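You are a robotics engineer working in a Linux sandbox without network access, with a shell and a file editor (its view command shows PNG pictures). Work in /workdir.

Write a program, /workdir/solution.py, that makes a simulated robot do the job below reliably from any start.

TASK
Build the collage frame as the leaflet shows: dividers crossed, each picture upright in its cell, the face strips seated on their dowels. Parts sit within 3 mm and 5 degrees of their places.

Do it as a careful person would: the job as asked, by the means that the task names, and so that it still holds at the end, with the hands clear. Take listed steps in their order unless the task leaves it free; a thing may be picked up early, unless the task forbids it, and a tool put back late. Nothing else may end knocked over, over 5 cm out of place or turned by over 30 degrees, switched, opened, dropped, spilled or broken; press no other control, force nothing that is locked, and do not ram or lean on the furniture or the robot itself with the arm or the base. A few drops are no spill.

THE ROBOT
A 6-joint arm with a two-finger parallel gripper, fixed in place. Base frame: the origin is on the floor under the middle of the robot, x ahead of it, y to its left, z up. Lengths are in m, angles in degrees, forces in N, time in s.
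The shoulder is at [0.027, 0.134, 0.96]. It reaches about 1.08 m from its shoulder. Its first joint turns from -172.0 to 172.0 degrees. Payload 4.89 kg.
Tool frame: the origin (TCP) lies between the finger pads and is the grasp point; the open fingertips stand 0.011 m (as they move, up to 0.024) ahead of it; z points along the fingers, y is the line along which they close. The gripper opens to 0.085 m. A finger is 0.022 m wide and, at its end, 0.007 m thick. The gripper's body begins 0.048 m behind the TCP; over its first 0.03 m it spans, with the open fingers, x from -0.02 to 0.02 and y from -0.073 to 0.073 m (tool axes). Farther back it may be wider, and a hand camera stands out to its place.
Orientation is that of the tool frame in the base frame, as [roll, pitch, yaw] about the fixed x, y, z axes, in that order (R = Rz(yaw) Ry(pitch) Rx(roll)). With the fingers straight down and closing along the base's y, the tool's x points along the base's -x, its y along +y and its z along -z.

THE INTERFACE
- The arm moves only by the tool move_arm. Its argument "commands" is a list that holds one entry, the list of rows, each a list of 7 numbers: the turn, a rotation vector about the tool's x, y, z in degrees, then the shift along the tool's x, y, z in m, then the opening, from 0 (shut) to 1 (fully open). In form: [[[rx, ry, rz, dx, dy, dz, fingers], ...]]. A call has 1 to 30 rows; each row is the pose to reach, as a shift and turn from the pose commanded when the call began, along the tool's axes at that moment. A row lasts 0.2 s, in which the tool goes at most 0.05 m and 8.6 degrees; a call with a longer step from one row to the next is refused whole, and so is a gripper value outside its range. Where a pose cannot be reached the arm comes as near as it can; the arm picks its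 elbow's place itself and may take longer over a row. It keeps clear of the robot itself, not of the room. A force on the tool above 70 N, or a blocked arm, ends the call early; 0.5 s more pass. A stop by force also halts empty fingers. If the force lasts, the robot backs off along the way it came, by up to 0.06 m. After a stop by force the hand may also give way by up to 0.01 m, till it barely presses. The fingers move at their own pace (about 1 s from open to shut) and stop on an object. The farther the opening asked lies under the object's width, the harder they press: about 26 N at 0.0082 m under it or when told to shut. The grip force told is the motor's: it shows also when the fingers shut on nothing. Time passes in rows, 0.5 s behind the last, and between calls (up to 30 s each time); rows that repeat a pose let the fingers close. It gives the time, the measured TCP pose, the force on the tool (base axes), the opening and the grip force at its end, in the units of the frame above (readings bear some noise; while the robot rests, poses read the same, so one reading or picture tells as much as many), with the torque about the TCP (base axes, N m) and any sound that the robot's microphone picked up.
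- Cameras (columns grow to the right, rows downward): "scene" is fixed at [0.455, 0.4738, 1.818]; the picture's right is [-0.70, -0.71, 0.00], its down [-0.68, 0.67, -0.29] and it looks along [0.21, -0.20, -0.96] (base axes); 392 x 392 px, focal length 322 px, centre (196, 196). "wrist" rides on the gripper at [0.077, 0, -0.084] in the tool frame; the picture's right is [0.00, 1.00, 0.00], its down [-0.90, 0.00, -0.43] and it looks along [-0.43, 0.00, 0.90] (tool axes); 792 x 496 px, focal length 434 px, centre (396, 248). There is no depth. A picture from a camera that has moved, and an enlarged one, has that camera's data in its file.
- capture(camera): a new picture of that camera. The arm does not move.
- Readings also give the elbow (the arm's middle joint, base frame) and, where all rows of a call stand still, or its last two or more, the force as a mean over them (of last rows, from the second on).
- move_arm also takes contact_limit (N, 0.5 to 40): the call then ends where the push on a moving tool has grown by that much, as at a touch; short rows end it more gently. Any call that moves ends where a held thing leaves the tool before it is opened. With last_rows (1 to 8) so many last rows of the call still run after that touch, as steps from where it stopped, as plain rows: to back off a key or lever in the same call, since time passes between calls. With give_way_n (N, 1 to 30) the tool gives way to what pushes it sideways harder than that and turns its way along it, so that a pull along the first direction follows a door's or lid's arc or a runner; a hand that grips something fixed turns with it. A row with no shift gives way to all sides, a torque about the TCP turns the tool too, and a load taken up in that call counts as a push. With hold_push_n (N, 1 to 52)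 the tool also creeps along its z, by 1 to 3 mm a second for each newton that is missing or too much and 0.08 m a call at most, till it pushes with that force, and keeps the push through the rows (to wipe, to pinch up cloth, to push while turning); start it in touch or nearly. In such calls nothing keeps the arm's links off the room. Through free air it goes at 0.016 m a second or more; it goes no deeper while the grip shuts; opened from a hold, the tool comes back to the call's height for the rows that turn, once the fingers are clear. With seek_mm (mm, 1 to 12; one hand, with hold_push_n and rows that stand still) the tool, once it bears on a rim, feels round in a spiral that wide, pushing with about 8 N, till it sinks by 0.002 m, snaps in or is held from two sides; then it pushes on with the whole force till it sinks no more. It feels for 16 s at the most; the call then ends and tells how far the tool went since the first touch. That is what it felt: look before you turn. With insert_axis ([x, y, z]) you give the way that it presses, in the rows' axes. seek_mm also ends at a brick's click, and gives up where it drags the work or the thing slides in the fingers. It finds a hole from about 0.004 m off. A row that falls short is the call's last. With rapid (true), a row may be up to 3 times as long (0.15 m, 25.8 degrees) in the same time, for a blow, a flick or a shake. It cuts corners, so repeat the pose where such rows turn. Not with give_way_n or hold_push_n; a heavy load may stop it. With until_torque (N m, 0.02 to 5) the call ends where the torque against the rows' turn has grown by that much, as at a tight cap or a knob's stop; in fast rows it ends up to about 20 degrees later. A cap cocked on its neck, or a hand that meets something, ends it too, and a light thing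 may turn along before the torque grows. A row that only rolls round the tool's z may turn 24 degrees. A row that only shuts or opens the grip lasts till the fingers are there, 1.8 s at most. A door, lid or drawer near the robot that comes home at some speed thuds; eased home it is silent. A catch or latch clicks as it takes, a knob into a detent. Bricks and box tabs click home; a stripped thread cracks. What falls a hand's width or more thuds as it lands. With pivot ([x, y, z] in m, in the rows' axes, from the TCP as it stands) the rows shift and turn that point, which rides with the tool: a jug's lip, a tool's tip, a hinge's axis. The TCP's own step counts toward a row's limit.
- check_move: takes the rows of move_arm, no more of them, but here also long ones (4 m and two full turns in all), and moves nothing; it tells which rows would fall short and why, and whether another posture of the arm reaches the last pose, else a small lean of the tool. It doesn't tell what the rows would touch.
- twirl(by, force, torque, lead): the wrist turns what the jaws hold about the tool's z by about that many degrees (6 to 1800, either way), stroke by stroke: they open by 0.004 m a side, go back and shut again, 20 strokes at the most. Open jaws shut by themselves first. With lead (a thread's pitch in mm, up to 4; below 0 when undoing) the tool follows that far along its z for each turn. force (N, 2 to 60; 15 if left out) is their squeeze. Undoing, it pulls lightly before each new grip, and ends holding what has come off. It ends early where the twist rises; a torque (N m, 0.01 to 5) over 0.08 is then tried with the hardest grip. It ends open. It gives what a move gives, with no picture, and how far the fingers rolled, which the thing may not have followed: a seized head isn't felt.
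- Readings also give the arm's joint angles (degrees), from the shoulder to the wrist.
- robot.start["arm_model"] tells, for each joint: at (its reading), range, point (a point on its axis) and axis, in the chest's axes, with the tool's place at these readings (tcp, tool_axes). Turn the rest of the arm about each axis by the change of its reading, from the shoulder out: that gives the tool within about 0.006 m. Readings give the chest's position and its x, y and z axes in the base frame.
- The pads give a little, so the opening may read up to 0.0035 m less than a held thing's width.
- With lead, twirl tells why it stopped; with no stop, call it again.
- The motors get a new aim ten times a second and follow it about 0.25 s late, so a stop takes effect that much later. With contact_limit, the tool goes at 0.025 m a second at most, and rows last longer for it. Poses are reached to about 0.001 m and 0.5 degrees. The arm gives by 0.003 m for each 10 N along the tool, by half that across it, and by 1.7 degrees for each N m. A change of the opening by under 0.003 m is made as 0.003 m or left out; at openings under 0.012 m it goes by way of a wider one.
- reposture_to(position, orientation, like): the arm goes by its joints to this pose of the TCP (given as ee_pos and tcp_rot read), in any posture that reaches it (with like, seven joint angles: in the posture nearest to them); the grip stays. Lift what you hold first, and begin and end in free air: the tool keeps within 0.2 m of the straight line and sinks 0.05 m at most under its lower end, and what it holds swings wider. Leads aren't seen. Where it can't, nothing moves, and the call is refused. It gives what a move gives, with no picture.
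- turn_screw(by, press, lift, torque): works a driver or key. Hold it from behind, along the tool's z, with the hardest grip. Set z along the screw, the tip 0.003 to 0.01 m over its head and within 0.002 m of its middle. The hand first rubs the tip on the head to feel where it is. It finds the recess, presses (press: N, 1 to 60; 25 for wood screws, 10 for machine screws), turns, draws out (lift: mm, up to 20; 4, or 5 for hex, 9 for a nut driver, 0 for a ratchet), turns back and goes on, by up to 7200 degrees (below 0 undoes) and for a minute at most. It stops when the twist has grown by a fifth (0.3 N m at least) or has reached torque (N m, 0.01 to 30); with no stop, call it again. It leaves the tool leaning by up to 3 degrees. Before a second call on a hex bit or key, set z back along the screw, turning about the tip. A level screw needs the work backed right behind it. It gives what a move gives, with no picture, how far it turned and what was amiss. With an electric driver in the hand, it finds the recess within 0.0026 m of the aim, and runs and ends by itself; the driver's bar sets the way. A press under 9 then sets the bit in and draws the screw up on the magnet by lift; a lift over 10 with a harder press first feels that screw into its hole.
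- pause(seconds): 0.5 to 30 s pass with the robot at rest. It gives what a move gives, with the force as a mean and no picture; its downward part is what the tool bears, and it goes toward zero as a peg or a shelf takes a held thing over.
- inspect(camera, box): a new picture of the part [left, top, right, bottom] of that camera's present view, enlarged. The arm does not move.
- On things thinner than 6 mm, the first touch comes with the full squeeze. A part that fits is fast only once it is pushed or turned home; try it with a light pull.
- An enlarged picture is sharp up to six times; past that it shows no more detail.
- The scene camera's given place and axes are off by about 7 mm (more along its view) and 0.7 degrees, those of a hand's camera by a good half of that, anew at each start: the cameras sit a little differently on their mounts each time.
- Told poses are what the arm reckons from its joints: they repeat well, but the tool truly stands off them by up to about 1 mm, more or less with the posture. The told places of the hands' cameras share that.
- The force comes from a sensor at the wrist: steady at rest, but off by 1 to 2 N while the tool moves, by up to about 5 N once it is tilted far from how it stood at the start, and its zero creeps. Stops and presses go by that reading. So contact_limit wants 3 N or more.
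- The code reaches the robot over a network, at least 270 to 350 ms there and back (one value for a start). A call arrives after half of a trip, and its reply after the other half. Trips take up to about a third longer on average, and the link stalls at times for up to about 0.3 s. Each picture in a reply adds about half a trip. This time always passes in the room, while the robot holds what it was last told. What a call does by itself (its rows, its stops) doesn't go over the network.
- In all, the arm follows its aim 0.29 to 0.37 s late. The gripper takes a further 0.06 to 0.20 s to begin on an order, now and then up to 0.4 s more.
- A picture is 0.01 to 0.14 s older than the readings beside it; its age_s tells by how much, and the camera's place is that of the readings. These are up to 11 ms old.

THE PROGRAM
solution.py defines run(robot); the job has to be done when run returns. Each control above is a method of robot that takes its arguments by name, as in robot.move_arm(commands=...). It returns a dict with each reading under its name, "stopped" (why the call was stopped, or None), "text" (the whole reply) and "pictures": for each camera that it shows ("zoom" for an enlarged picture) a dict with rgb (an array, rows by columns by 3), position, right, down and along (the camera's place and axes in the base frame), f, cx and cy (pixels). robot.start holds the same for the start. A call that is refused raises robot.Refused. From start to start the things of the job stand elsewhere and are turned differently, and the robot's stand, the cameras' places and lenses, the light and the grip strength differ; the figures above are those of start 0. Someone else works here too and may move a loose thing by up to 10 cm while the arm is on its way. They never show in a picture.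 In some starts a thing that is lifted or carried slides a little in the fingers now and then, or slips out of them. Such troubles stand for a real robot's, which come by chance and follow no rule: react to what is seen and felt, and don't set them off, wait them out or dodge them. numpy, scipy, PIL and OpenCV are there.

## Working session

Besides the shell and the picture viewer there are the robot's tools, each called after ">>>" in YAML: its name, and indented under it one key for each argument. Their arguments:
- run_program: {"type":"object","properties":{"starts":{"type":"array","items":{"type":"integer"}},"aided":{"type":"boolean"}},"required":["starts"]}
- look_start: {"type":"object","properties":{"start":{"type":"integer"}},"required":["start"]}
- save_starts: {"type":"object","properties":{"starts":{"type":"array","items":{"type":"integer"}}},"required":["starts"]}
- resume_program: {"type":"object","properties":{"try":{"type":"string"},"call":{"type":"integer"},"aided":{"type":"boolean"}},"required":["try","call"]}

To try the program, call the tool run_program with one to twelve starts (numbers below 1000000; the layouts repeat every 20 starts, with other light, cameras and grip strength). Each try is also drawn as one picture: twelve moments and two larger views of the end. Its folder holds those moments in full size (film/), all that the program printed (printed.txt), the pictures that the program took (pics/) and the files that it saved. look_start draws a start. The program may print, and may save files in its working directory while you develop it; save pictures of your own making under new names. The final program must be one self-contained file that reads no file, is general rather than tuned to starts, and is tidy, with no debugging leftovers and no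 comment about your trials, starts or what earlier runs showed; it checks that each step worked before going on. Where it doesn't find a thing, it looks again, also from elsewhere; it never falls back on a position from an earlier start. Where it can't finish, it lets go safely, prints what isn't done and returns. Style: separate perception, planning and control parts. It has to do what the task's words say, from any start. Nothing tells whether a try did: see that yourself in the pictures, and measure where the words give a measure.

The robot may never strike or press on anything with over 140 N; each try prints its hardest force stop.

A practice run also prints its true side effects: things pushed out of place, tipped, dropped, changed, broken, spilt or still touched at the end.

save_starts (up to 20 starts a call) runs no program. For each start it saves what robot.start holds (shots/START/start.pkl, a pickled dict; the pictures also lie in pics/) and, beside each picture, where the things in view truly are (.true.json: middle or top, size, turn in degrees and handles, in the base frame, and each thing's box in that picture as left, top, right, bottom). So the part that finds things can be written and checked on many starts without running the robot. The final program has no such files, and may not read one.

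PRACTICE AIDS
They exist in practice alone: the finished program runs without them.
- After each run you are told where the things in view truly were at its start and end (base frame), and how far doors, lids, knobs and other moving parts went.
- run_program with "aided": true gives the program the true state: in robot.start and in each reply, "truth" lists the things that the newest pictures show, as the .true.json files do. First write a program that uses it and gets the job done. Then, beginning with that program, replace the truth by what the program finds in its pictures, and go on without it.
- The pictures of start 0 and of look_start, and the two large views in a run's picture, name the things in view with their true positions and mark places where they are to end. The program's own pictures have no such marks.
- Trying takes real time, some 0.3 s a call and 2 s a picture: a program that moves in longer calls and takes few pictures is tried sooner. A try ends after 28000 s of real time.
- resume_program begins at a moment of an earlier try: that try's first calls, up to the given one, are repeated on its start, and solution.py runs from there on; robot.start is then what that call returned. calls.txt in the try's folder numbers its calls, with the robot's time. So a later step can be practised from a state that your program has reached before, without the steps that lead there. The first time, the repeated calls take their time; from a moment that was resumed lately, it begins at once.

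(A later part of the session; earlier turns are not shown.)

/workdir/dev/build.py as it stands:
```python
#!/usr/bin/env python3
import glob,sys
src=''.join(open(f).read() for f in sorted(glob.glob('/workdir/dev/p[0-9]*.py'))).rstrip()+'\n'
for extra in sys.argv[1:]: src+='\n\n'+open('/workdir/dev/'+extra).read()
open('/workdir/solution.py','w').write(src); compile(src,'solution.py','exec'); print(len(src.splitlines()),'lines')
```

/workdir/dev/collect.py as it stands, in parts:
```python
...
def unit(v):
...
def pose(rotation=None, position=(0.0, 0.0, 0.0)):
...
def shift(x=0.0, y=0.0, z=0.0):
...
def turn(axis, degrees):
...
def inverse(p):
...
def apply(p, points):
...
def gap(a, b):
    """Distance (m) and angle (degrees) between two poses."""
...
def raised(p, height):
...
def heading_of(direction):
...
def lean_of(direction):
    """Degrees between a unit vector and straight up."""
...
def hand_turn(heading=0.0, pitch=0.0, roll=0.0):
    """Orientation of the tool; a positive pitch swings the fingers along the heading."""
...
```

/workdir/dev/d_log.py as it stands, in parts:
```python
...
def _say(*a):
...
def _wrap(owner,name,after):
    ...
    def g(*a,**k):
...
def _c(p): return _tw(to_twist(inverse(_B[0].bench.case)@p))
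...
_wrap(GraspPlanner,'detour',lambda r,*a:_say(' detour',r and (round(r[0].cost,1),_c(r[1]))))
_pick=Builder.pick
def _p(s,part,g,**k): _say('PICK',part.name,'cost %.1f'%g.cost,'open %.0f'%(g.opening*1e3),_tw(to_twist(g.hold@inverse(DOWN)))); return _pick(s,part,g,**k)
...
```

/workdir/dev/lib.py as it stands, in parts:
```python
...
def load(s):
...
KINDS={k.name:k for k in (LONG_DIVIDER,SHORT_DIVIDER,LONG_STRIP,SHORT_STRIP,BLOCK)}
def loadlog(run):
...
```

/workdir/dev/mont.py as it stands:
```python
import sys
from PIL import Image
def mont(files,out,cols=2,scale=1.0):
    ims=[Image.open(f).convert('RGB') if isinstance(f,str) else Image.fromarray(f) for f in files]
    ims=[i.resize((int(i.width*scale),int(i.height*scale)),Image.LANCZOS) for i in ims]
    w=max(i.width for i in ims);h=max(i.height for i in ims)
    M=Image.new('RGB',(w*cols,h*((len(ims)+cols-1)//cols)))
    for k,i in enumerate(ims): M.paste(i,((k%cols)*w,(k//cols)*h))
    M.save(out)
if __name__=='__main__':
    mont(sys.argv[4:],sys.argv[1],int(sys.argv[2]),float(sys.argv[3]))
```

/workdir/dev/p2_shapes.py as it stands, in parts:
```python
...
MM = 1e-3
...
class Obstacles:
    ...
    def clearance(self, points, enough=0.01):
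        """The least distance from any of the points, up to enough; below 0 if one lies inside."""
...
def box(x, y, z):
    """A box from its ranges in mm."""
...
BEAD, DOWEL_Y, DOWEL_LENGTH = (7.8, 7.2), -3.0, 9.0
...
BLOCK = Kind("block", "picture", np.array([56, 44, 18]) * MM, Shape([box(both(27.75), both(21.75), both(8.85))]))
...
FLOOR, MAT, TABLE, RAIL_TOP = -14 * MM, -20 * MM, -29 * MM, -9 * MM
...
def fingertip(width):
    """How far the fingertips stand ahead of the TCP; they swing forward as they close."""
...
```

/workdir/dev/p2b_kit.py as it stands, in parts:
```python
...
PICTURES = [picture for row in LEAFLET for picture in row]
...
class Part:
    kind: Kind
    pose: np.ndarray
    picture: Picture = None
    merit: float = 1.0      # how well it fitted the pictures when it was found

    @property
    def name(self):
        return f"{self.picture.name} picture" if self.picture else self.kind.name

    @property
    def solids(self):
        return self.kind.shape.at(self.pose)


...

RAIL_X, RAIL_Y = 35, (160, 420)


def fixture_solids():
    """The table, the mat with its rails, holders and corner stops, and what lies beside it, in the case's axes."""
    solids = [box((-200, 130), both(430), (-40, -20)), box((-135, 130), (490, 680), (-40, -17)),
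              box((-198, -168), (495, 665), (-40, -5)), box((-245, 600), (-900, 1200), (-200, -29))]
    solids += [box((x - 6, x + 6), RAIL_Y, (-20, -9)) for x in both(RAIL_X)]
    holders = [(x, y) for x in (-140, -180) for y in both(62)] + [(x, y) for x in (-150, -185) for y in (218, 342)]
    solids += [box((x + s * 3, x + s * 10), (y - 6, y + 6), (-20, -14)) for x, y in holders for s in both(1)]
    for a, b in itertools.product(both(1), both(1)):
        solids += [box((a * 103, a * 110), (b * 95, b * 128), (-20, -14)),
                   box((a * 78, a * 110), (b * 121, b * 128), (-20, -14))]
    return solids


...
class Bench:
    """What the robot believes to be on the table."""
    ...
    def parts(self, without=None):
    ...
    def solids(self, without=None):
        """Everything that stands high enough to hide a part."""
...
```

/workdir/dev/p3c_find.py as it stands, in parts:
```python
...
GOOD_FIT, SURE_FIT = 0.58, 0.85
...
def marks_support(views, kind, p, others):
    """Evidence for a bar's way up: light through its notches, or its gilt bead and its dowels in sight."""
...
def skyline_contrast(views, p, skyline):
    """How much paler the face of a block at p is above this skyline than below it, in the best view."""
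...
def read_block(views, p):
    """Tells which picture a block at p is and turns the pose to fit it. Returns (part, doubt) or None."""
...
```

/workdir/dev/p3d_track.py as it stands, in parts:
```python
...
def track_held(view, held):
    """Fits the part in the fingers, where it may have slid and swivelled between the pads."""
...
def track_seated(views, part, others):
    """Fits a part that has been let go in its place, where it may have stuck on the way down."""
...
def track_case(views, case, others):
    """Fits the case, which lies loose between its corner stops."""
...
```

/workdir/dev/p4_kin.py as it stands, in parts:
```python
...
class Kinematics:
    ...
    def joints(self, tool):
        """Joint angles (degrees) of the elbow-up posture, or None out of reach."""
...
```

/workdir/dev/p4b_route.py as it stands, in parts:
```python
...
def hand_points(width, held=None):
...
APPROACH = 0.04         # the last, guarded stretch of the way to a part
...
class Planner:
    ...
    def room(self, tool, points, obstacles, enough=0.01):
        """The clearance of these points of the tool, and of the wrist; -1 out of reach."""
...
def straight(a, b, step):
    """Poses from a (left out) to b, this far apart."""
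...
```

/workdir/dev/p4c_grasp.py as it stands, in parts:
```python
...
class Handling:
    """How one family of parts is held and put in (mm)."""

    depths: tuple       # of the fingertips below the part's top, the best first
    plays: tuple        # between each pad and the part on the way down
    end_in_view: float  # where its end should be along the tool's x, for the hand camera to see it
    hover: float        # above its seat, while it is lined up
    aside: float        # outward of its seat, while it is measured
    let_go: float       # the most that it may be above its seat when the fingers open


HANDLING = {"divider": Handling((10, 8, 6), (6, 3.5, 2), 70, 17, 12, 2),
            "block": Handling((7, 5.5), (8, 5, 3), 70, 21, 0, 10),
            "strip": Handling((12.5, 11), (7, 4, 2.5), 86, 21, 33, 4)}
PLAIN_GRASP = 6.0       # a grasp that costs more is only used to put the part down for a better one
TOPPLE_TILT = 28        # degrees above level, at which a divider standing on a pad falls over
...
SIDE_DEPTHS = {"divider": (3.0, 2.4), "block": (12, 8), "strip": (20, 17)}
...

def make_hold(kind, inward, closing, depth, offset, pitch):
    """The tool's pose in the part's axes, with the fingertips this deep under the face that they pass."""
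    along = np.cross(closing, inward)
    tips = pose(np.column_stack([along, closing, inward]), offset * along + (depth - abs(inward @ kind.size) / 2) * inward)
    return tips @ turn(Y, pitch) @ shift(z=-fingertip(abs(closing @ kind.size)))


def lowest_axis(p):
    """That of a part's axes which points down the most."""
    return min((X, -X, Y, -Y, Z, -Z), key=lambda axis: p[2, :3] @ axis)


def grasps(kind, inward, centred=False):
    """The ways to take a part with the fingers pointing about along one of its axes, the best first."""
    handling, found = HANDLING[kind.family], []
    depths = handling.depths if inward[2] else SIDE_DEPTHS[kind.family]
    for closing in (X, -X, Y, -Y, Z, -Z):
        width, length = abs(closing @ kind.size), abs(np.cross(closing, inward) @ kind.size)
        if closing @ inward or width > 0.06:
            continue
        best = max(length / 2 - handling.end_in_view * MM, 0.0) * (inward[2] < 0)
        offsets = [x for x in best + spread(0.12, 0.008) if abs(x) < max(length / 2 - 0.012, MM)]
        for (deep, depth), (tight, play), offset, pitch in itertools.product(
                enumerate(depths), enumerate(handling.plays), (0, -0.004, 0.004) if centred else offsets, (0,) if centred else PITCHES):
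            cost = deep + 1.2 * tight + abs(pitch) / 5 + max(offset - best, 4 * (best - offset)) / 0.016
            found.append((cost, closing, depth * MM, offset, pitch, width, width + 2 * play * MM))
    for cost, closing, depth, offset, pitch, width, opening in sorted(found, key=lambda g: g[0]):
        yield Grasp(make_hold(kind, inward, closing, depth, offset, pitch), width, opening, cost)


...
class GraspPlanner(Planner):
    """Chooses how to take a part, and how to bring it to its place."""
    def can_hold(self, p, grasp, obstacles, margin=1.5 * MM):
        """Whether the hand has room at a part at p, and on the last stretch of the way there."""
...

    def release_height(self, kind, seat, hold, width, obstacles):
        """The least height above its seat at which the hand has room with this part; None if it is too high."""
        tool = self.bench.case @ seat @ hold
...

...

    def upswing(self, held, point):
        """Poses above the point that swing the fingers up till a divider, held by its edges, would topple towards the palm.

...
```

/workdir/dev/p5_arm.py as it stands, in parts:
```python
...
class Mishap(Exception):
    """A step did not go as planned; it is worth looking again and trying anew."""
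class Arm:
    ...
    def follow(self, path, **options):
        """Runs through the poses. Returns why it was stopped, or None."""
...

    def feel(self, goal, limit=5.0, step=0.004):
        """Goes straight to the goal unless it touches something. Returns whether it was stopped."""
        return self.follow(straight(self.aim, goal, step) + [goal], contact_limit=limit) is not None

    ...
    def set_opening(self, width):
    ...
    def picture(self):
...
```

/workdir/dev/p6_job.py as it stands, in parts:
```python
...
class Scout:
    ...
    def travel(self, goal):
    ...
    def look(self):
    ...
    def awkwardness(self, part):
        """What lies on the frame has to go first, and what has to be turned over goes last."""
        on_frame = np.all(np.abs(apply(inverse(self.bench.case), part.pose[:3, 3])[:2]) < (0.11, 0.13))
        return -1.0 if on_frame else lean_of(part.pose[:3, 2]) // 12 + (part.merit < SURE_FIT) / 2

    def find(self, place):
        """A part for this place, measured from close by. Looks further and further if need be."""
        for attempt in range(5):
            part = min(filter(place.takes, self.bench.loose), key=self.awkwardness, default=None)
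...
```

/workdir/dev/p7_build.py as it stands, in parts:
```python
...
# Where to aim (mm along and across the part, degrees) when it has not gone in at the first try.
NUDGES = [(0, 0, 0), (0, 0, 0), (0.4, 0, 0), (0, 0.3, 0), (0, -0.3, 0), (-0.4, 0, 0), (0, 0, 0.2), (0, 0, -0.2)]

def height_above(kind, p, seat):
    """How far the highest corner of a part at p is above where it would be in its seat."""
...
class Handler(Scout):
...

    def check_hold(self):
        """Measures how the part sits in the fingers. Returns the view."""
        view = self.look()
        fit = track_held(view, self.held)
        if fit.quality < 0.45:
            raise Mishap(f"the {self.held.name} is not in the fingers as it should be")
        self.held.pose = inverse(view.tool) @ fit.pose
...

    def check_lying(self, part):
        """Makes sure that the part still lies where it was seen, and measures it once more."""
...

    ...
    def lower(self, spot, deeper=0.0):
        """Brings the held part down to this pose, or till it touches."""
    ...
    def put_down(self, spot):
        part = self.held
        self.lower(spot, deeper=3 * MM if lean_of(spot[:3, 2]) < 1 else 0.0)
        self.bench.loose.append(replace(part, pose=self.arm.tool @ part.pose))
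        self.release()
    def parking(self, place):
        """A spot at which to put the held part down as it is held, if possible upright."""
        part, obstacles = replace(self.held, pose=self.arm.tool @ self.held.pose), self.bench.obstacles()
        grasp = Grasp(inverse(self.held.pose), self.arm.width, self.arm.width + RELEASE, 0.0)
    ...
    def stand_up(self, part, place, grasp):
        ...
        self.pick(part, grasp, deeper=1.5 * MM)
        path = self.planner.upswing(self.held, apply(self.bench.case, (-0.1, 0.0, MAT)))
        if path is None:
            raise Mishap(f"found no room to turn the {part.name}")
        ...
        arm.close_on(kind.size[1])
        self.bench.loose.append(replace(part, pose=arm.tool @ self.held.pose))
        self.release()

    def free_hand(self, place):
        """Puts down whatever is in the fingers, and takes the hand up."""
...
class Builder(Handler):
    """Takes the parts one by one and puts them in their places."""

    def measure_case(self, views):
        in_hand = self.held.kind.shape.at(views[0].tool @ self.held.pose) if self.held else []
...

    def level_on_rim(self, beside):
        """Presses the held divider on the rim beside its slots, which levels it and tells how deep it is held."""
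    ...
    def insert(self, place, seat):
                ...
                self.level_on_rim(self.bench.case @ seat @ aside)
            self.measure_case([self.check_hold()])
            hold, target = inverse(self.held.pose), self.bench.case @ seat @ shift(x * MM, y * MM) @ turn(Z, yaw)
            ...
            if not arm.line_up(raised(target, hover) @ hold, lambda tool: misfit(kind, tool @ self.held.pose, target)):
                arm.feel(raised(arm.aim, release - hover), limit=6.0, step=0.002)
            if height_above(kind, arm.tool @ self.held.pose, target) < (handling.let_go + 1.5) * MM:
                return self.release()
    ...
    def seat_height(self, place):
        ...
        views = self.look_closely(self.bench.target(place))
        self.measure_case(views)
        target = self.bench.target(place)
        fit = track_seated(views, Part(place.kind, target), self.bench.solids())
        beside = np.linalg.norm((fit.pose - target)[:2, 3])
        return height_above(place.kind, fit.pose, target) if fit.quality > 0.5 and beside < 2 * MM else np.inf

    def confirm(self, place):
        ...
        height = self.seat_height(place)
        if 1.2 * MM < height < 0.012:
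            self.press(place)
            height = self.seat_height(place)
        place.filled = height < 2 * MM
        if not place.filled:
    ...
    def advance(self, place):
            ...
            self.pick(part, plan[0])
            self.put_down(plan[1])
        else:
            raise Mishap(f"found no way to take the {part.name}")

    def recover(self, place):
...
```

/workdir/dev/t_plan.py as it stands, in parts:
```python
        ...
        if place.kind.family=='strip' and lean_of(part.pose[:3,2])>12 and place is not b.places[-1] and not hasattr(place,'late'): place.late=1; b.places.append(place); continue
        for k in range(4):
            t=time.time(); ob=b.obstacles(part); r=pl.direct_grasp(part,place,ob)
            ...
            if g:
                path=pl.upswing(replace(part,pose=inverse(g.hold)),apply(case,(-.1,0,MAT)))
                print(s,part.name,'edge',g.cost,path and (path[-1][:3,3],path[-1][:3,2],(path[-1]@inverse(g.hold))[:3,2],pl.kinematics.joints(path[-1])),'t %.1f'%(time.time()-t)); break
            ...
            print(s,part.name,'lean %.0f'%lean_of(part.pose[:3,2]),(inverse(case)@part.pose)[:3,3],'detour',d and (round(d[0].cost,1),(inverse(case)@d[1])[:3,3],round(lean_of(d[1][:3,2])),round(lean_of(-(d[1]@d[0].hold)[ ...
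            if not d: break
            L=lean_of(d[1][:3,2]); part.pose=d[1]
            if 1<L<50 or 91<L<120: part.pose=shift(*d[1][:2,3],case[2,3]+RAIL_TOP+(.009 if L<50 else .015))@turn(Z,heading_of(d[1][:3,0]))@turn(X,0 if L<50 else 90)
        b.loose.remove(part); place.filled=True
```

View /workdir/tmp/a.png

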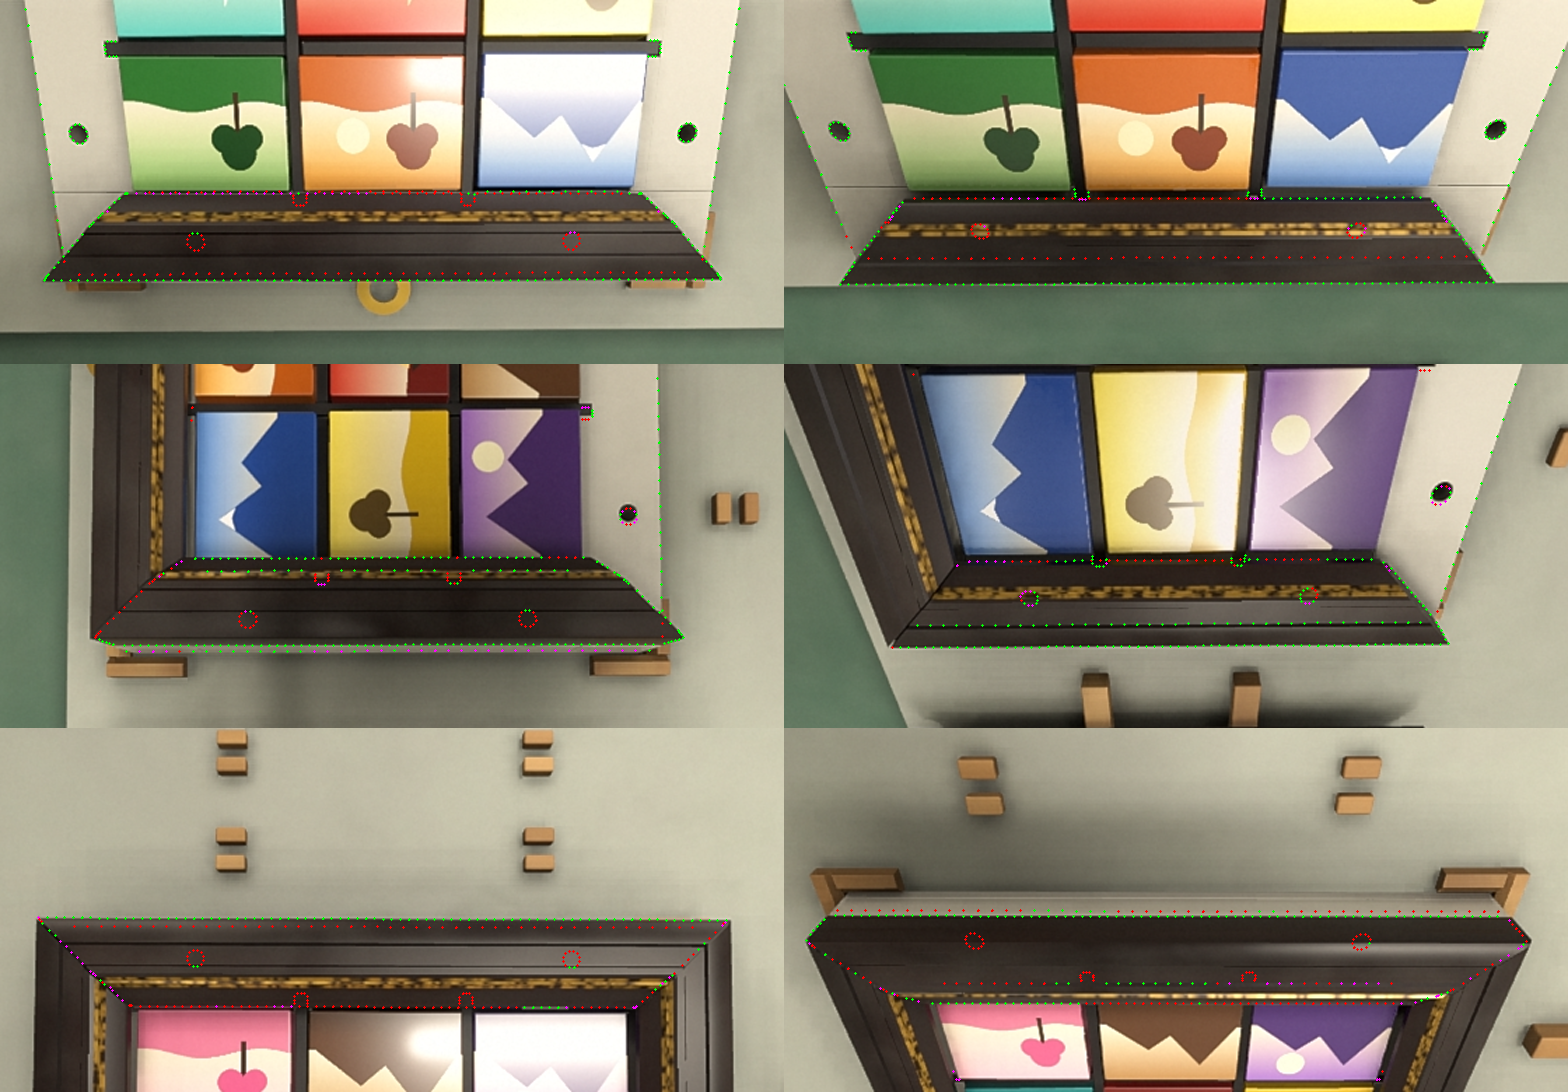

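```bash
cd /workdir && cat > tmp/ed.py <<'E'
def sub(f,a,b,n=1):
    p='/workdir/dev/'+f; s=open(p).read(); assert s.count(a)>=1,(f,a); assert n==0 or s.count(a)==n,(f,a,s.count(a)); open(p,'w').write(s.replace(a,b))
def between(f,a,b,new):
    p='/workdir/dev/'+f; s=open(p).read(); i=s.index(a); j=s.index(b,i) if b else len(s); open(p,'w').write(s[:i]+new+s[j:])
E
python3 - <<'E'
exec(open('/workdir/tmp/ed.py').read())
between('p4c_grasp.py','    def upswing(self',None,'''    def upswing(self, held):
        """Poses that swing the fingers up till a divider, held by its edges, would topple towards the palm.

        Its lower edge is then on the lower pad and ends up towards the fingertips."""
        obstacles, points, way = self.bench.obstacles(), hand_points(0.024, held), np.sign(held.pose[1, 2])
        for height, y, pointing in itertools.product(np.arange(0.17, 0.36, 0.02), (0.28, -0.25, 0.0), (135, 120, 150, -135, 105)):
            point = apply(self.bench.case, (-0.08, y, MAT + height))
            start = shift(*point) @ hand_turn(heading_of(point - self.kinematics.base) + pointing - 90 * way)
            path = [start @ turn(X, -way * (90 + TOPPLE_TILT) * share) for share in np.linspace(0, 1, 24)]
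            if all(self.room(tool, points, obstacles, 0.02) >= 0.02 for tool in path[::-1]):
                return path
        return None

    def slide_out(self, part, obstacles):
        """(tool, move) to press the shut fingers on a hemmed-in part and draw it to where it can be gripped; or None."""
        inward, heading = lowest_axis(part.pose), heading_of(part.pose[:3, 0])
        top, options = apply(part.pose, -inward * part.kind.size / 2), list(grasps(part.kind, inward, centred=True))
        outline = apply(raised(part.pose, 2 * MM), part.kind.shape.outline)
        for distance, way in itertools.product((0.012, 0.018, 0.03), (90, -90, 0, 180, 45, -45, 135, -135)):
            move = distance * turn(Z, heading + way)[:3, 0]
            stations = np.outer((0.3, 0.6, 1.0), move)
            if (apply(inverse(self.bench.case), outline + move)[:, 0].min() < TABLE_FRONT + 0.005
                    or any(obstacles.clearance(outline + station) < 0 for station in stations)
                    or not any(self.can_hold(shift(*move) @ part.pose, grasp, obstacles, 0.6 * MM) for grasp in options)):
                continue
            for lead, twist in itertools.product((0.0, 0.003), (0, 180, 90, 270)):
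                tool = shift(*top + lead * unit(move)) @ hand_turn(heading + twist) @ shift(z=-fingertip(0))
                if all(self.room(shift(*station) @ tool, hand_points(0), obstacles) > 1.5 * MM for station in (0 * move, *stations)):
                    return tool, move
        return None


''')
sub('p4c_grasp.py','''    def release_height(self''','''    def difficulty(self, part):
        """The cost of the best plain grasp that the part offers where it lies."""
        obstacles, plain = self.bench.obstacles(part), itertools.takewhile(lambda g: g.cost < PLAIN_GRASP, grasps(part.kind, -Z))
        if lean_of(part.pose[:3, 2]) > 55:
            return lean_of(part.pose[:3, 2])
        return next((grasp.cost for grasp in plain if self.can_hold(part.pose, grasp, obstacles)), PLAIN_GRASP)

    def release_height(self''')
sub('p2b_kit.py','box((-245, 600), (-900, 1200), (-200, -29))','box((TABLE_FRONT / MM, 600), (-900, 1200), (-200, -29))')
sub('p2b_kit.py','RAIL_X, RAIL_Y = 35, (160, 420)\n','RAIL_X, RAIL_Y = 35, (160, 420)\nTABLE_FRONT = -245 * MM\n')
sub('p6_job.py','''        """What lies on the frame has to go first, and what has to be turned over goes last."""''','''        """What lies on the frame has to go first; what is hemmed in or has to be turned over goes last."""''')
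sub('p6_job.py','lean_of(part.pose[:3, 2]) // 12 + (part.merit < SURE_FIT) / 2','self.planner.difficulty(part) + (part.merit < GOOD_FIT + 0.15) / 2')
sub('p5_arm.py','''    def feel(self, goal, limit=5.0, step=0.004):
        """Goes straight to the goal unless it touches something. Returns whether it was stopped."""
        return self.follow(straight(self.aim, goal, step) + [goal], contact_limit=limit) is not None''','''    def feel(self, goal, limit=5.0, step=0.004, via=()):
        """Goes straight to the goal unless it touches something. Returns whether it was stopped."""
        corners = [self.aim, *via, goal]
        path = [tool for a, b in zip(corners, corners[1:]) for tool in straight(a, b, step) + [b]]
        return self.follow(path, contact_limit=limit) is not None''')
sub('p7_build.py','NUDGES = [(0, 0, 0), (0, 0, 0), (0.4, 0, 0), (0, 0.3, 0), (0, -0.3, 0), (-0.4, 0, 0), (0, 0, 0.2), (0, 0, -0.2)]',
 'NUDGES = [(0, 0, 0), (0, 0, 0), (0.5, 0, 0), (-0.5, 0, 0), (0, 0.35, 0), (0, -0.35, 0), (0, 0, 0.2), (0, 0, -0.2), (1, 0, 0), (-1, 0, 0)]')
sub('p7_build.py','''        path = self.planner.upswing(self.held, apply(self.bench.case, (-0.1, 0.0, MAT)))
''','''        view = self.look()
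        self.held.pose = max((self.held.pose, self.held.pose @ turn(X, 180)), key=lambda p: marks_support([view], kind, view.tool @ p, ()))
        path = self.planner.upswing(self.held)
''')
sub('p7_build.py','''    def free_hand(self''','''    def slide(self, part, tool, move):
        """Draws a part along under the shut fingers."""
        arm = self.arm
        self.travel(raised(tool, APPROACH))
        self.check_lying(part)
        arm.set_opening(0.0)
        if not arm.feel(raised(tool, -0.005), limit=4.0):
            raise Mishap(f"the fingers did not meet the {part.name}")
        arm.follow(straight(arm.aim, shift(*move) @ arm.aim, 0.0015), hold_push_n=6.0)
        part.pose = shift(*move) @ part.pose
        arm.move(raised(arm.aim, APPROACH), step=0.008)

    def free_hand(self''')
sub('p7_build.py','''            self.put_down(plan[1])
''','''            self.put_down(plan[1])
        elif plan := self.planner.slide_out(part, obstacles):
            self.slide(part, *plan)
''')
sub('p7_build.py','''                arm.feel(raised(arm.aim, release - hover), limit=6.0, step=0.002)
''','''                via = [shift(*target[:3, :3] @ (0, y * MM, z * MM - hover)) @ arm.aim for y, z in handling.via]
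                arm.feel(raised(arm.aim, release - hover), limit=6.0, step=0.002, via=via)
''')
sub('p4c_grasp.py','''when the fingers open
''','''when the fingers open
    via: tuple = ()     # (y, z) from its seat on the way down, to pass its neighbours' mitres
''')
sub('p4c_grasp.py','86, 21, 33, 4)}','86, 21, 33, 4, ((-3, 21), (-3, 12), (0, 12)))}')
sub('p7_build.py','''        self.measure_case(views)
        target = self.bench.target(place)
        fit = track_seated(views, Part(place.kind, target), self.bench.solids())
        beside = np.linalg.norm((fit.pose - target)[:2, 3])
        return height_above(place.kind, fit.pose, target) if fit.quality > 0.5 and beside < 2 * MM else np.inf''','''        self.measure_case(views, Part(place.kind, self.bench.target(place)))
        target = self.bench.target(place)
        fit = track_seated(views, Part(place.kind, target), self.bench.solids())
        beside = np.linalg.norm((fit.pose - target)[:2, 3])
        return height_above(place.kind, fit.pose, target) if fit.quality > 0.4 and beside < 3 * MM else np.inf''')
between('p7_build.py','    def measure_case(self','    def level_on_rim','''    def measure_case(self, views, in_front):
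        fit = track_case(views, self.bench.case, [solid for part in self.bench.parts() + [in_front] for solid in part.solids])
        if fit.quality > 0.5 and fit.matched > 40:
            self.bench.case = fit.pose

''')
sub('p7_build.py','self.measure_case([self.check_hold()])','self.measure_case([self.check_hold()], self.carried)')
sub('p7_build.py','''    def check_hold(self):''','''    @property
    def carried(self):
        """The held part, with its pose in the base frame."""
        return replace(self.held, pose=self.arm.tool @ self.held.pose)

    def check_hold(self):''')
sub('p7_build.py','''        part = self.held
        self.lower(spot, deeper=3 * MM if lean_of(spot[:3, 2]) < 1 else 0.0)
        self.bench.loose.append(replace(part, pose=self.arm.tool @ part.pose))''','''        self.lower(spot, deeper=3 * MM if lean_of(spot[:3, 2]) < 1 else 0.0)
        self.bench.loose.append(self.carried)''')
sub('p7_build.py','part, obstacles = replace(self.held, pose=self.arm.tool @ self.held.pose), self.bench.obstacles()','part, obstacles = self.carried, self.bench.obstacles()')
sub('p7_build.py','self.bench.loose.append(replace(part, pose=arm.tool @ self.held.pose))','self.bench.loose.append(self.carried)')
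sub('p7_build.py','if 1.2 * MM < height < 0.012:','if 1.5 * MM < height < 0.012:')
sub('p7_build.py','place.filled = height < 2 * MM','place.filled = height < 2.4 * MM')
sub('t_plan.py',"pl.upswing(replace(part,pose=inverse(g.hold)),apply(case,(-.1,0,MAT)))","pl.upswing(replace(part,pose=inverse(g.hold)))")
sub('t_plan.py',"            if not d: break\n","""            if not d:
                t=time.time(); d=pl.slide_out(part,ob); print('   slide',d and d[1],'t %.1f'%(time.time()-t))
                if not d: break
                part.pose=shift(*d[1])@part.pose; continue
""")
sub('t_plan.py','range(4)','range(5)')
E
cat > tmp/x.py <<'E'
exec(open('/workdir/dev/lib.py').read())
import re
L,op,V=loadlog('020'); name=None
for e in L['events']:
    m=re.search(r'PICK (\w+) picture',e)
    if m: name=m[1]
    m=re.search(r'held v(\d+)',e)
    if m and V[int(m[1])].held.kind is BLOCK:
        v=V[int(m[1])]; p=track_held(v,v.held).pose; r=read_block([v],p)
        pic=[q for q in PICTURES if q.name==name][0]
        print(name,r and (r[0].picture.name,round(float(r[1]),2),round(gap(r[0].pose,p)[1])),'%.2f %.2f'%(skyline_contrast([v],p,pic.skyline),skyline_contrast([v],p@turn(Z,180),pic.skyline)),end=' | ')
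E
(OMP_NUM_THREADS=1 python3 tmp/x.py > tmp/o1.txt 2>&1 &) ; OMP_NUM_THREADS=1 python3 dev/t_plan.py 11 12 16 18 | cut -c1-260; cat tmp/o1.txt
```

```text
11 long face strip lean 177 [-0.0342  0.4738 -0.0211] detour None t 1.3
   slide None t 0.2
12 short divider lean 90 [ 0.0221  0.4417 -0.0272] detour None t 0.7
   slide [-0.0004  0.012   0.    ] t 0.0
12 short divider edge 1.2 (array([ 0.5839, -0.081 ,  0.9596]), array([-0.5215,  0.7125,  0.4695]), array([ 0.2773, -0.3788,  0.8829]), array([-32.3681,  67.3472,  51.835 ,  -0.5525,  71.1814,  79.5603])) t 0.1
16 long divider edge 0.0 (array([ 0.6356, -0.0326,  0.9589]), array([-0.1804,  0.8643,  0.4695]), array([ 0.0959, -0.4596,  0.8829]), array([ -32.9295,   64.7357,   58.7401,   -3.6022,   51.1405, -115.367 ])) t 0.1
16 short divider edge 3.65 (array([ 0.6356, -0.0326,  0.9589]), array([-0.1804,  0.8643,  0.4695]), array([ 0.0959, -0.4596,  0.8829]), array([-32.9295,  64.7357,  58.7401,  -3.6022,  51.1405,  64.633 ])) t 0.0
18 long divider lean 93 [-0.2163 -0.1032 -0.0265] detour (np.float64(4.5), array([-0.093, -0.15 , -0.018]), 90, 0) t 1.2
18 long divider edge 1.45 (array([ 0.635 , -0.0308,  0.9594]), array([-0.5901,  0.6568,  0.4695]), array([ 0.3137, -0.3492,  0.8829]), array([-25.2115,  75.5831,  34.3076, -10.0946,  69.9445,  78.8073])) t 0.0
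18 yellow picture direct cost 3.2 t 0.1
18 long face strip direct cost 5.0 t 0.1
blue ('blue', -0.66, 0) 0.14 0.00 | blue ('blue', -1.52, 0) 0.32 0.00 | orange ('orange', -1.43, 0) 0.35 0.14 | orange ('orange', -0.61, 0) 0.24 0.15 | green ('green', -1.74, 0) 0.35 0.07 | green ('green', -1.18, 0) 0.28 0.06 | red ('red', -1.7, 0) 0.35 0.11 | red ('red', -1.73, 0) 0.35 0.12 | teal ('teal', -1.67, 0) 0.35 0.19 | teal ('teal', -1.69, 0) 0.35 0.13 | yellow ('yellow', -1.71, 0) 0.35 0.07 | yellow ('yellow', -1.68, 0) 0.34 0.03 | brown ('brown', -1.27, 0) 0.31 0.00 | brown ('brown', -1.5, 0) 0.32 0.00 | purple ('purple', -1.23, 0) 0.34 0.00 | purple ('purple', -1.26, 0) 0.33 0.00 | pink ('pink', -1.52, 0) 0.32 0.02 | pink ('pink', -1.44, 0) 0.32 0.00 | pink ('pink', -1.03, 0) 0.24 0.00 | 
```

```bash
cd /workdir && cat > tmp/x.py <<'E'
exec(open('/workdir/dev/lib.py').read())
o,op,rough,case,cal,sv=load(11); b=Bench(case); pl=GraspPlanner(o['start'],op,b)
b.loose=[Part(KINDS[k],p,None if i is None else PICTURES[i],m) for k,p,i,m in pickle.load(open('tmp/bench11.pkl','rb'))]
part=[p for p in b.loose if lean_of(p.pose[:3,2])>150][0]; b.loose=[part]; ob=b.obstacles(part)
print(part.pose, inverse(case)@part.pose)
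for dy in (0,-.012,-.018):
  p=shift(y=dy)@part.pose; print(dy,ob.clearance(apply(raised(p,.002),part.kind.shape.outline)))
  for g in list(grasps(part.kind,Z,centred=True))[:36:6]:
    t=p@g.hold; print('  ',g.opening,g.cost,round(pl.room(t,hand_points(g.opening),ob),4),pl.kinematics.joints(t),pl.kinematics.joints(shift(.004,0,.06)@t) is not None)
E
OMP_NUM_THREADS=1 python3 tmp/x.py
```

```text
[[ 1.      0.0018  0.004   0.6809]
 [ 0.0016 -0.9984  0.0573  0.6915]
 [ 0.0041 -0.0573 -0.9983  0.7476]
 [ 0.      0.      0.      1.    ]] [[ 1.      0.0009  0.0033 -0.0342]
 [ 0.0007 -0.9984  0.0572  0.4738]
 [ 0.0034 -0.0572 -0.9984 -0.0211]
 [ 0.      0.      0.      1.    ]]
0 0.001094660108590273
   0.044 0.0 -0.0047 [  39.1098   79.067    16.0489   97.3706   87.5965 -140.9392] False
   0.044 1.0 -1.0 None False
   0.038 1.45 -1.0 None False
   0.038 2.2 -1.0 None False
   0.034999999999999996 2.65 -1.0 None False
   0.034999999999999996 3.4 -1.0 None False
-0.012 0.0010965078227472835
   0.044 0.0 -0.0009 [  38.5168   75.5279   23.3525  101.1102   87.5733 -141.5323] True
   0.044 1.0 -0.0009 [ 38.3588  76.497   21.3489 100.0689  87.5671  38.3097] False
   0.038 1.45 0.0008 [  38.3588   76.497    21.3489  100.0689   87.5671 -141.6903] False
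   0.038 2.2 0.0008 [ 38.3588  76.497   21.3489 100.0689  87.5671  38.3097] False
   0.034999999999999996 2.65 0.0005 [  38.3588   76.497    21.3489  100.0689   87.5671 -141.6903] False
   0.034999999999999996 3.4 0.0005 [ 38.3588  76.497   21.3489 100.0689  87.5671  38.3097] False
-0.018 0.0010974316798257888
   0.044 0.0 -0.003 [  38.2161   74.1235   26.2439  102.5844   87.5616 -141.833 ] True
   0.044 1.0 -0.003 [ 38.0585  74.9844  24.4657 101.6604  87.5555  38.0093] True
   0.038 1.45 -0.0001 [  38.0585   74.9844   24.4657  101.6604   87.5555 -141.9907] True
   0.038 2.2 -0.0001 [ 38.0585  74.9844  24.4657 101.6604  87.5555  38.0093] True
   0.034999999999999996 2.65 0.0002 [  38.0585   74.9844   24.4657  101.6604   87.5555 -141.9907] True
   0.034999999999999996 3.4 0.0002 [ 38.0585  74.9844  24.4657 101.6604  87.5555  38.0093] True
```

```bash
cd /workdir && python3 - <<'E'
exec(open('/workdir/tmp/ed.py').read())
between('p4c_grasp.py','def make_hold(','def lowest_axis','''def grip_box(kind, inward):
    """Middle and size of what the pads close on, and the depths to go to. An upturned strip offers its narrow underside."""
    if kind.family == "strip" and inward[2] > 0:
        return DOWEL_Y * MM * Y, kind.size - 6 * MM * Y, (6, 4.5)
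    return np.zeros(3), kind.size, HANDLING[kind.family].depths if inward[2] else SIDE_DEPTHS[kind.family]


def make_hold(kind, inward, closing, depth, offset, pitch):
    """The tool's pose in the part's axes, with the fingertips this deep under the face that they pass."""
    along, (middle, size, _) = np.cross(closing, inward), grip_box(kind, inward)
    tips = pose(np.column_stack([along, closing, inward]), middle + offset * along + (depth - abs(inward @ size) / 2) * inward)
    return tips @ turn(Y, pitch) @ shift(z=-fingertip(abs(closing @ size)))


''')
sub('p4c_grasp.py','''    depths = handling.depths if inward[2] else SIDE_DEPTHS[kind.family]
''','''    _, size, depths = grip_box(kind, inward)
''')
sub('p4c_grasp.py','width, length = abs(closing @ kind.size), abs(np.cross(closing, inward) @ kind.size)','width, length = abs(closing @ size), abs(np.cross(closing, inward) @ size)')
sub('p7_build.py','''    def check_lying(self''','''    def check_picture(self, view):
        """Makes sure that a block in the fingers shows the picture that it was taken for, and the right way up."""
        part, doubt = read_block([view], self.carried.pose) or (None, 0.0)
        if doubt < -1.0 and (part.picture is not self.held.picture or gap(part.pose, self.carried.pose)[1] > 90):
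            self.held = replace(part, pose=inverse(view.tool) @ part.pose)
            raise Mishap("the block in the fingers is not what it was taken for")

    def check_lying(self''')
sub('p7_build.py','''            self.check_hold()
            self.insert''','''            view = self.check_hold()
            if place.picture:
                self.check_picture(view)
            self.insert''')
E
OMP_NUM_THREADS=1 python3 dev/t_plan.py 11 3 | cut -c1-260
```

```text
11 long face strip lean 177 [-0.0342  0.4738 -0.0211] detour (np.float64(4.5), array([0.    , 0.356 , 0.0072]), 115, 65) t 1.0
11 long face strip lean 90 [-0.      0.356   0.0059] detour (np.float64(0.0), array([0.    , 0.308 , 0.0051]), 24, 66) t 0.3
3 long face strip lean 93 [ 0.0547  0.4591 -0.0139] detour (np.float64(0.0), array([-0.    ,  0.38  ,  0.0051]), 24, 66) t 0.2
```

```bash
cd /workdir && python3 - <<'E'
exec(open('/workdir/tmp/ed.py').read())
sub('d_log.py',"_pick=Builder.pick","""_wrap(GraspPlanner,'slide_out',lambda r,*a:_say(' slide',r and (r[1]*1e3).round(0).tolist()))
_wrap(GraspPlanner,'upswing',lambda r,s,h:_say(' upswing',r and _c(r[-1]),h.pose[1,2].round(1)))
_wrap(Builder,'stand_up',lambda r,*a:_say(' STOOD'))
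_wrap(Builder,'put_down',lambda r,s,p:_say(' PUT',_c(p)))
_pick=Builder.pick""")
E
cat > dev/ev.py <<'E'
#!/usr/bin/env python3
"""short digest of a run's events: dev/ev.py 021 [start]"""
import sys,glob,re
for d in sorted(glob.glob(f'/workdir/runs/{sys.argv[1]}_start{sys.argv[2] if len(sys.argv)>2 else "*"}')):
    E=open(d+'/events.txt').read().splitlines(); out=[]; touches=0
    for k,e in enumerate(E):
        m=re.search(r'height (\S+)',e)
        if m and 'feel True' in E[k-1] and float(m[1])>3.5: touches+=1
        if re.search('MISHAP|PRESSED|STOOD|slide|detour|Traceback|Error|sound|stock .*missing \[.+\]|again .* None$',e): out.append(re.sub(r'np.float64','',e)[:130])
        if 'SEATED' in e:
            if touches: out.append(f'{e} after {touches} touches')
            touches=0
    print('==',d.split('/')[-1],'seated',sum('SEATED' in e for e in E),E[-1][:14]); print('\n'.join(out[:int(sys.argv[3]) if len(sys.argv)>3 else 24]))
E
python3 dev/build.py d_log.py
```

```text
2019 lines
```

>>> run_program:
  starts: [3,11,12,16]
  aided: true

```text
start 3: the program ran to its end; ended at 2069 s after 875 calls; force stops 0; side effects: none; picture: runs/021_start3/film.png
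truly, at the start (base frame, m): long divider middle [0.475, 0.068, 0.756], turned -90.0 degrees; long divider middle [0.435, 0.068, 0.756], turned -90.0 degrees; short divider middle [0.465, 0.348, 0.756], turned -90.0 degrees; short divider middle [0.434, 0.453, 0.756], turned -95.0 degrees; picture block middle [0.739, -0.23, 0.758], turned 68.0 degrees; picture block middle [0.728, -0.132, 0.758], turned -66.0 degrees; picture block middle [0.468, -0.07, 0.758], turned -11.0 degrees; picture block middle [0.621, -0.306, 0.758], turned -171.0 degrees; picture block middle [0.408, -0.147, 0.756], turned 173.0 degrees; picture block middle [0.553, -0.105, 0.758], turned 102.0 degrees; picture block middle [0.708, -0.316, 0.758], turned 36.0 degrees; picture block middle [0.406, -0.279, 0.756], turned -173.0 degrees; picture block middle [0.58, -0.217, 0.758], turned -90.0 degrees; long face strip middle [0.615, 0.256, 0.764], turned 0.0 degrees; short face strip middle [0.615, 0.324, 0.764], turned 0.0 degrees; long face strip middle [0.669, 0.522, 0.755], turned 177.0 degrees
truly, at the end (base frame, m): long divider middle [0.64, 0.067, 0.762], turned -90.0 degrees; long divider middle [0.591, 0.067, 0.762], turned -90.0 degrees; short divider middle [0.616, 0.098, 0.762], turned -180.0 degrees; short divider middle [0.616, 0.036, 0.762], turned 180.0 degrees; picture block middle [0.665, 0.129, 0.764], turned -90.0 degrees; picture block middle [0.664, 0.066, 0.764], turned -90.0 degrees; picture block middle [0.665, 0.006, 0.764], turned -90.0 degrees; picture block middle [0.615, 0.129, 0.764], turned -89.0 degrees; picture block middle [0.616, 0.068, 0.764], turned -89.0 degrees; picture block middle [0.616, 0.006, 0.764], turned -90.0 degrees; picture block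 middle [0.567, 0.128, 0.764], turned -90.0 degrees; picture block middle [0.567, 0.067, 0.764], turned -90.0 degrees; picture block middle [0.568, 0.006, 0.764], turned -90.0 degrees; long face strip middle [0.703, 0.067, 0.773], turned 90.0 degrees; short face strip middle [0.616, -0.038, 0.773], turned 0.0 degrees; long face strip middle [0.528, 0.067, 0.773], turned -90.0 degrees
short divider: the part slipped out of the fingers
short divider: the part slipped out of the fingers
orange picture: the part slipped out of the fingers
green picture: the part slipped out of the fingers
purple picture: the part slipped out of the fingers
short face strip: the part slipped out of the fingers
long face strip: the long face strip has moved
long face strip: the long face strip did not go in
The frame is built.
filled 17 mishaps 8 real 1929

start 11: the program ran to its end; ended at 3123 s after 1315 calls; force stops 0; side effects: none; picture: runs/021_start11/film.png
truly, at the start (base frame, m): long divider middle [0.758, 0.362, 0.756], turned -175.0 degrees; long divider middle [0.56, 0.314, 0.756], turned 91.0 degrees; short divider middle [0.565, 0.498, 0.756], turned -90.0 degrees; short divider middle [0.53, 0.498, 0.756], turned -90.0 degrees; picture block middle [0.86, -0.106, 0.755], turned -11.0 degrees; picture block middle [0.765, -0.095, 0.758], turned -63.0 degrees; picture block middle [0.535, -0.227, 0.755], turned 103.0 degrees; picture block middle [0.765, -0.202, 0.758], turned 45.0 degrees; picture block middle [0.656, -0.224, 0.755], turned -4.0 degrees; picture block middle [0.601, -0.08, 0.758], turned -2.0 degrees; picture block middle [0.685, 0.019, 0.758], turned -167.0 degrees; picture block middle [0.506, 0.061, 0.756], turned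 179.0 degrees; picture block middle [0.518, -0.016, 0.758], turned -143.0 degrees; long face strip middle [0.715, 0.406, 0.764], turned 0.0 degrees; short face strip middle [0.715, 0.474, 0.764], turned 0.0 degrees; long face strip middle [0.681, 0.692, 0.753], turned 0.0 degrees
truly, at the end (base frame, m): long divider middle [0.684, 0.201, 0.762], turned 90.0 degrees; long divider middle [0.733, 0.2, 0.762], turned -90.0 degrees; short divider middle [0.708, 0.17, 0.762], turned 180.0 degrees; short divider middle [0.708, 0.231, 0.762], turned 180.0 degrees; picture block middle [0.758, 0.262, 0.764], turned -90.0 degrees; picture block middle [0.757, 0.201, 0.764], turned -90.0 degrees; picture block middle [0.757, 0.139, 0.764], turned -90.0 degrees; picture block middle [0.709, 0.262, 0.764], turned -90.0 degrees; picture block middle [0.708, 0.2, 0.764], turned -90.0 degrees; picture block middle [0.709, 0.139, 0.764], turned -90.0 degrees; picture block middle [0.659, 0.262, 0.764], turned -90.0 degrees; picture block middle [0.659, 0.201, 0.764], turned -90.0 degrees; picture block middle [0.658, 0.138, 0.764], turned -90.0 degrees; long face strip middle [0.795, 0.2, 0.773], turned 90.0 degrees; short face strip middle [0.708, 0.095, 0.773], turned 0.0 degrees; long face strip middle [0.717, 0.419, 0.764], turned -180.0 degrees
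brown picture: the brown picture did not go in
long face strip: the long face strip did not go in
long face strip: the long face strip has moved
long face strip: the long face strip did not go in
long face strip: the part slipped out of the fingers
long face strip: the long face strip did not go in
long face strip: the long face strip did not go in
long face strip: the long face strip did not go in
Not done: long face strip
filled 16 mishaps 8 real 2844

start 12: the program ran to its end; ended at 1419 s after 651 calls; force stops 0; side effects: none; picture: runs/021_start12/film.png
truly, at the start (base frame, m): long divider middle [0.525, 0.168, 0.756], turned -90.0 degrees; long divider middle [0.485, 0.168, 0.756], turned -90.0 degrees; short divider middle [0.687, 0.61, 0.742], turned -178.0 degrees; short divider middle [0.48, 0.448, 0.756], turned -90.0 degrees; picture block middle [0.63, -0.212, 0.758], turned -90.0 degrees; picture block middle [0.802, -0.104, 0.756], turned -117.0 degrees; picture block middle [0.609, -0.124, 0.758], turned 110.0 degrees; picture block middle [0.741, -0.001, 0.758], turned -63.0 degrees; picture block middle [0.506, -0.2, 0.758], turned 86.0 degrees; picture block middle [0.63, -0.022, 0.758], turned -90.0 degrees; picture block middle [0.453, -0.037, 0.755], turned -103.0 degrees; picture block middle [0.556, -0.023, 0.758], turned 145.0 degrees; picture block middle [0.699, -0.145, 0.758], turned -175.0 degrees; long face strip middle [0.665, 0.356, 0.764], turned 0.0 degrees; short face strip middle [0.665, 0.424, 0.764], turned 0.0 degrees; long face strip middle [0.665, 0.56, 0.764], turned 0.0 degrees
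truly, at the end (base frame, m): long divider middle [0.64, 0.168, 0.762], turned -90.0 degrees; long divider middle [0.69, 0.168, 0.762], turned -90.0 degrees; short divider middle [0.665, 0.199, 0.762], turned 180.0 degrees; short divider middle [0.665, 0.137, 0.762], turned 180.0 degrees; picture block middle [0.715, 0.228, 0.764], turned -91.0 degrees; picture block middle [0.715, 0.167, 0.764], turned -90.0 degrees; picture block middle [0.714, 0.106, 0.764], turned -90.0 degrees; picture block middle [0.665, 0.229, 0.764], turned -90.0 degrees; picture block middle [0.665, 0.167, 0.764], turned -91.0 degrees; picture block middle [0.665, 0.106, 0.764], turned -90.0 degrees; picture block middle [0.616, 0.229, 0.764], turned -90.0 degrees; picture block middle [0.615, 0.169, 0.764], turned -91.0 degrees; picture block middle [0.616, 0.106, 0.764], turned -91.0 degrees; long face strip middle [0.577, 0.168, 0.773], turned -90.0 degrees; short face strip middle [0.664, 0.063, 0.773], turned 0.0 degrees; long face strip middle [0.752, 0.167, 0.773], turned 90.0 degrees
short divider: the short divider did not topple in the fingers
blue picture: the blue picture has moved
The frame is built.
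filled 17 mishaps 2 real 1432

start 16: the program ran to its end; ended at 1971 s after 828 calls; force stops 0; side effects: none; picture: runs/021_start16/film.png
truly, at the start (base frame, m): long divider middle [0.575, 0.218, 0.756], turned -90.0 degrees; long divider middle [0.494, 0.256, 0.746], turned 77.0 degrees; short divider middle [0.565, 0.498, 0.756], turned -90.0 degrees; short divider middle [0.5, 0.435, 0.748], turned 70.0 degrees; picture block middle [0.6, -0.08, 0.758], turned -31.0 degrees; picture block middle [0.82, 0.02, 0.758], turned -3.0 degrees; picture block middle [0.857, -0.058, 0.756], turned -123.0 degrees; picture block middle [0.7, -0.218, 0.757], turned 109.0 degrees; picture block middle [0.508, -0.034, 0.756], turned -62.0 degrees; picture block middle [0.735, 0.052, 0.758], turned -166.0 degrees; picture block middle [0.686, -0.082, 0.758], turned 80.0 degrees; picture block middle [0.505, 0.068, 0.756], turned 100.0 degrees; picture block middle [0.776, -0.165, 0.758], turned -76.0 degrees; long face strip middle [0.715, 0.406, 0.764], turned 0.0 degrees; short face strip middle [0.715, 0.474, 0.764], turned 0.0 degrees; long face strip middle [0.64, 0.628, 0.764], turned 10.0 degrees
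truly, at the end (base frame, m): long divider middle [0.739, 0.217, 0.762], turned -90.0 degrees; long divider middle [0.69, 0.218, 0.762], turned 90.0 degrees; short divider middle [0.715, 0.187, 0.762], turned 180.0 degrees; short divider middle [0.715, 0.248, 0.762], turned 0.0 degrees; picture block middle [0.764, 0.279, 0.764], turned -90.0 degrees; picture block middle [0.764, 0.217, 0.764], turned -90.0 degrees; picture block middle [0.764, 0.155, 0.764], turned -90.0 degrees; picture block middle [0.715, 0.279, 0.764], turned -90.0 degrees; picture block middle [0.715, 0.218, 0.764], turned -90.0 degrees; picture block middle [0.714, 0.157, 0.764], turned -90.0 degrees; picture block middle [0.665, 0.279, 0.764], turned -90.0 degrees; picture block middle [0.665, 0.217, 0.764], turned -90.0 degrees; picture block middle [0.666, 0.156, 0.764], turned -90.0 degrees; long face strip middle [0.802, 0.218, 0.773], turned 90.0 degrees; short face strip middle [0.715, 0.322, 0.773], turned 180.0 degrees; long face strip middle [0.628, 0.217, 0.773], turned -90.0 degrees
long divider: the long divider did not topple in the fingers
long divider: the part slipped out of the fingers
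short divider: the fingers did not close on the short divider
short divider: the fingers did not close on the short divider
yellow picture: the part slipped out of the fingers
long face strip: the long face strip did not go in
The frame is built.
filled 17 mishaps 6 real 1848
```

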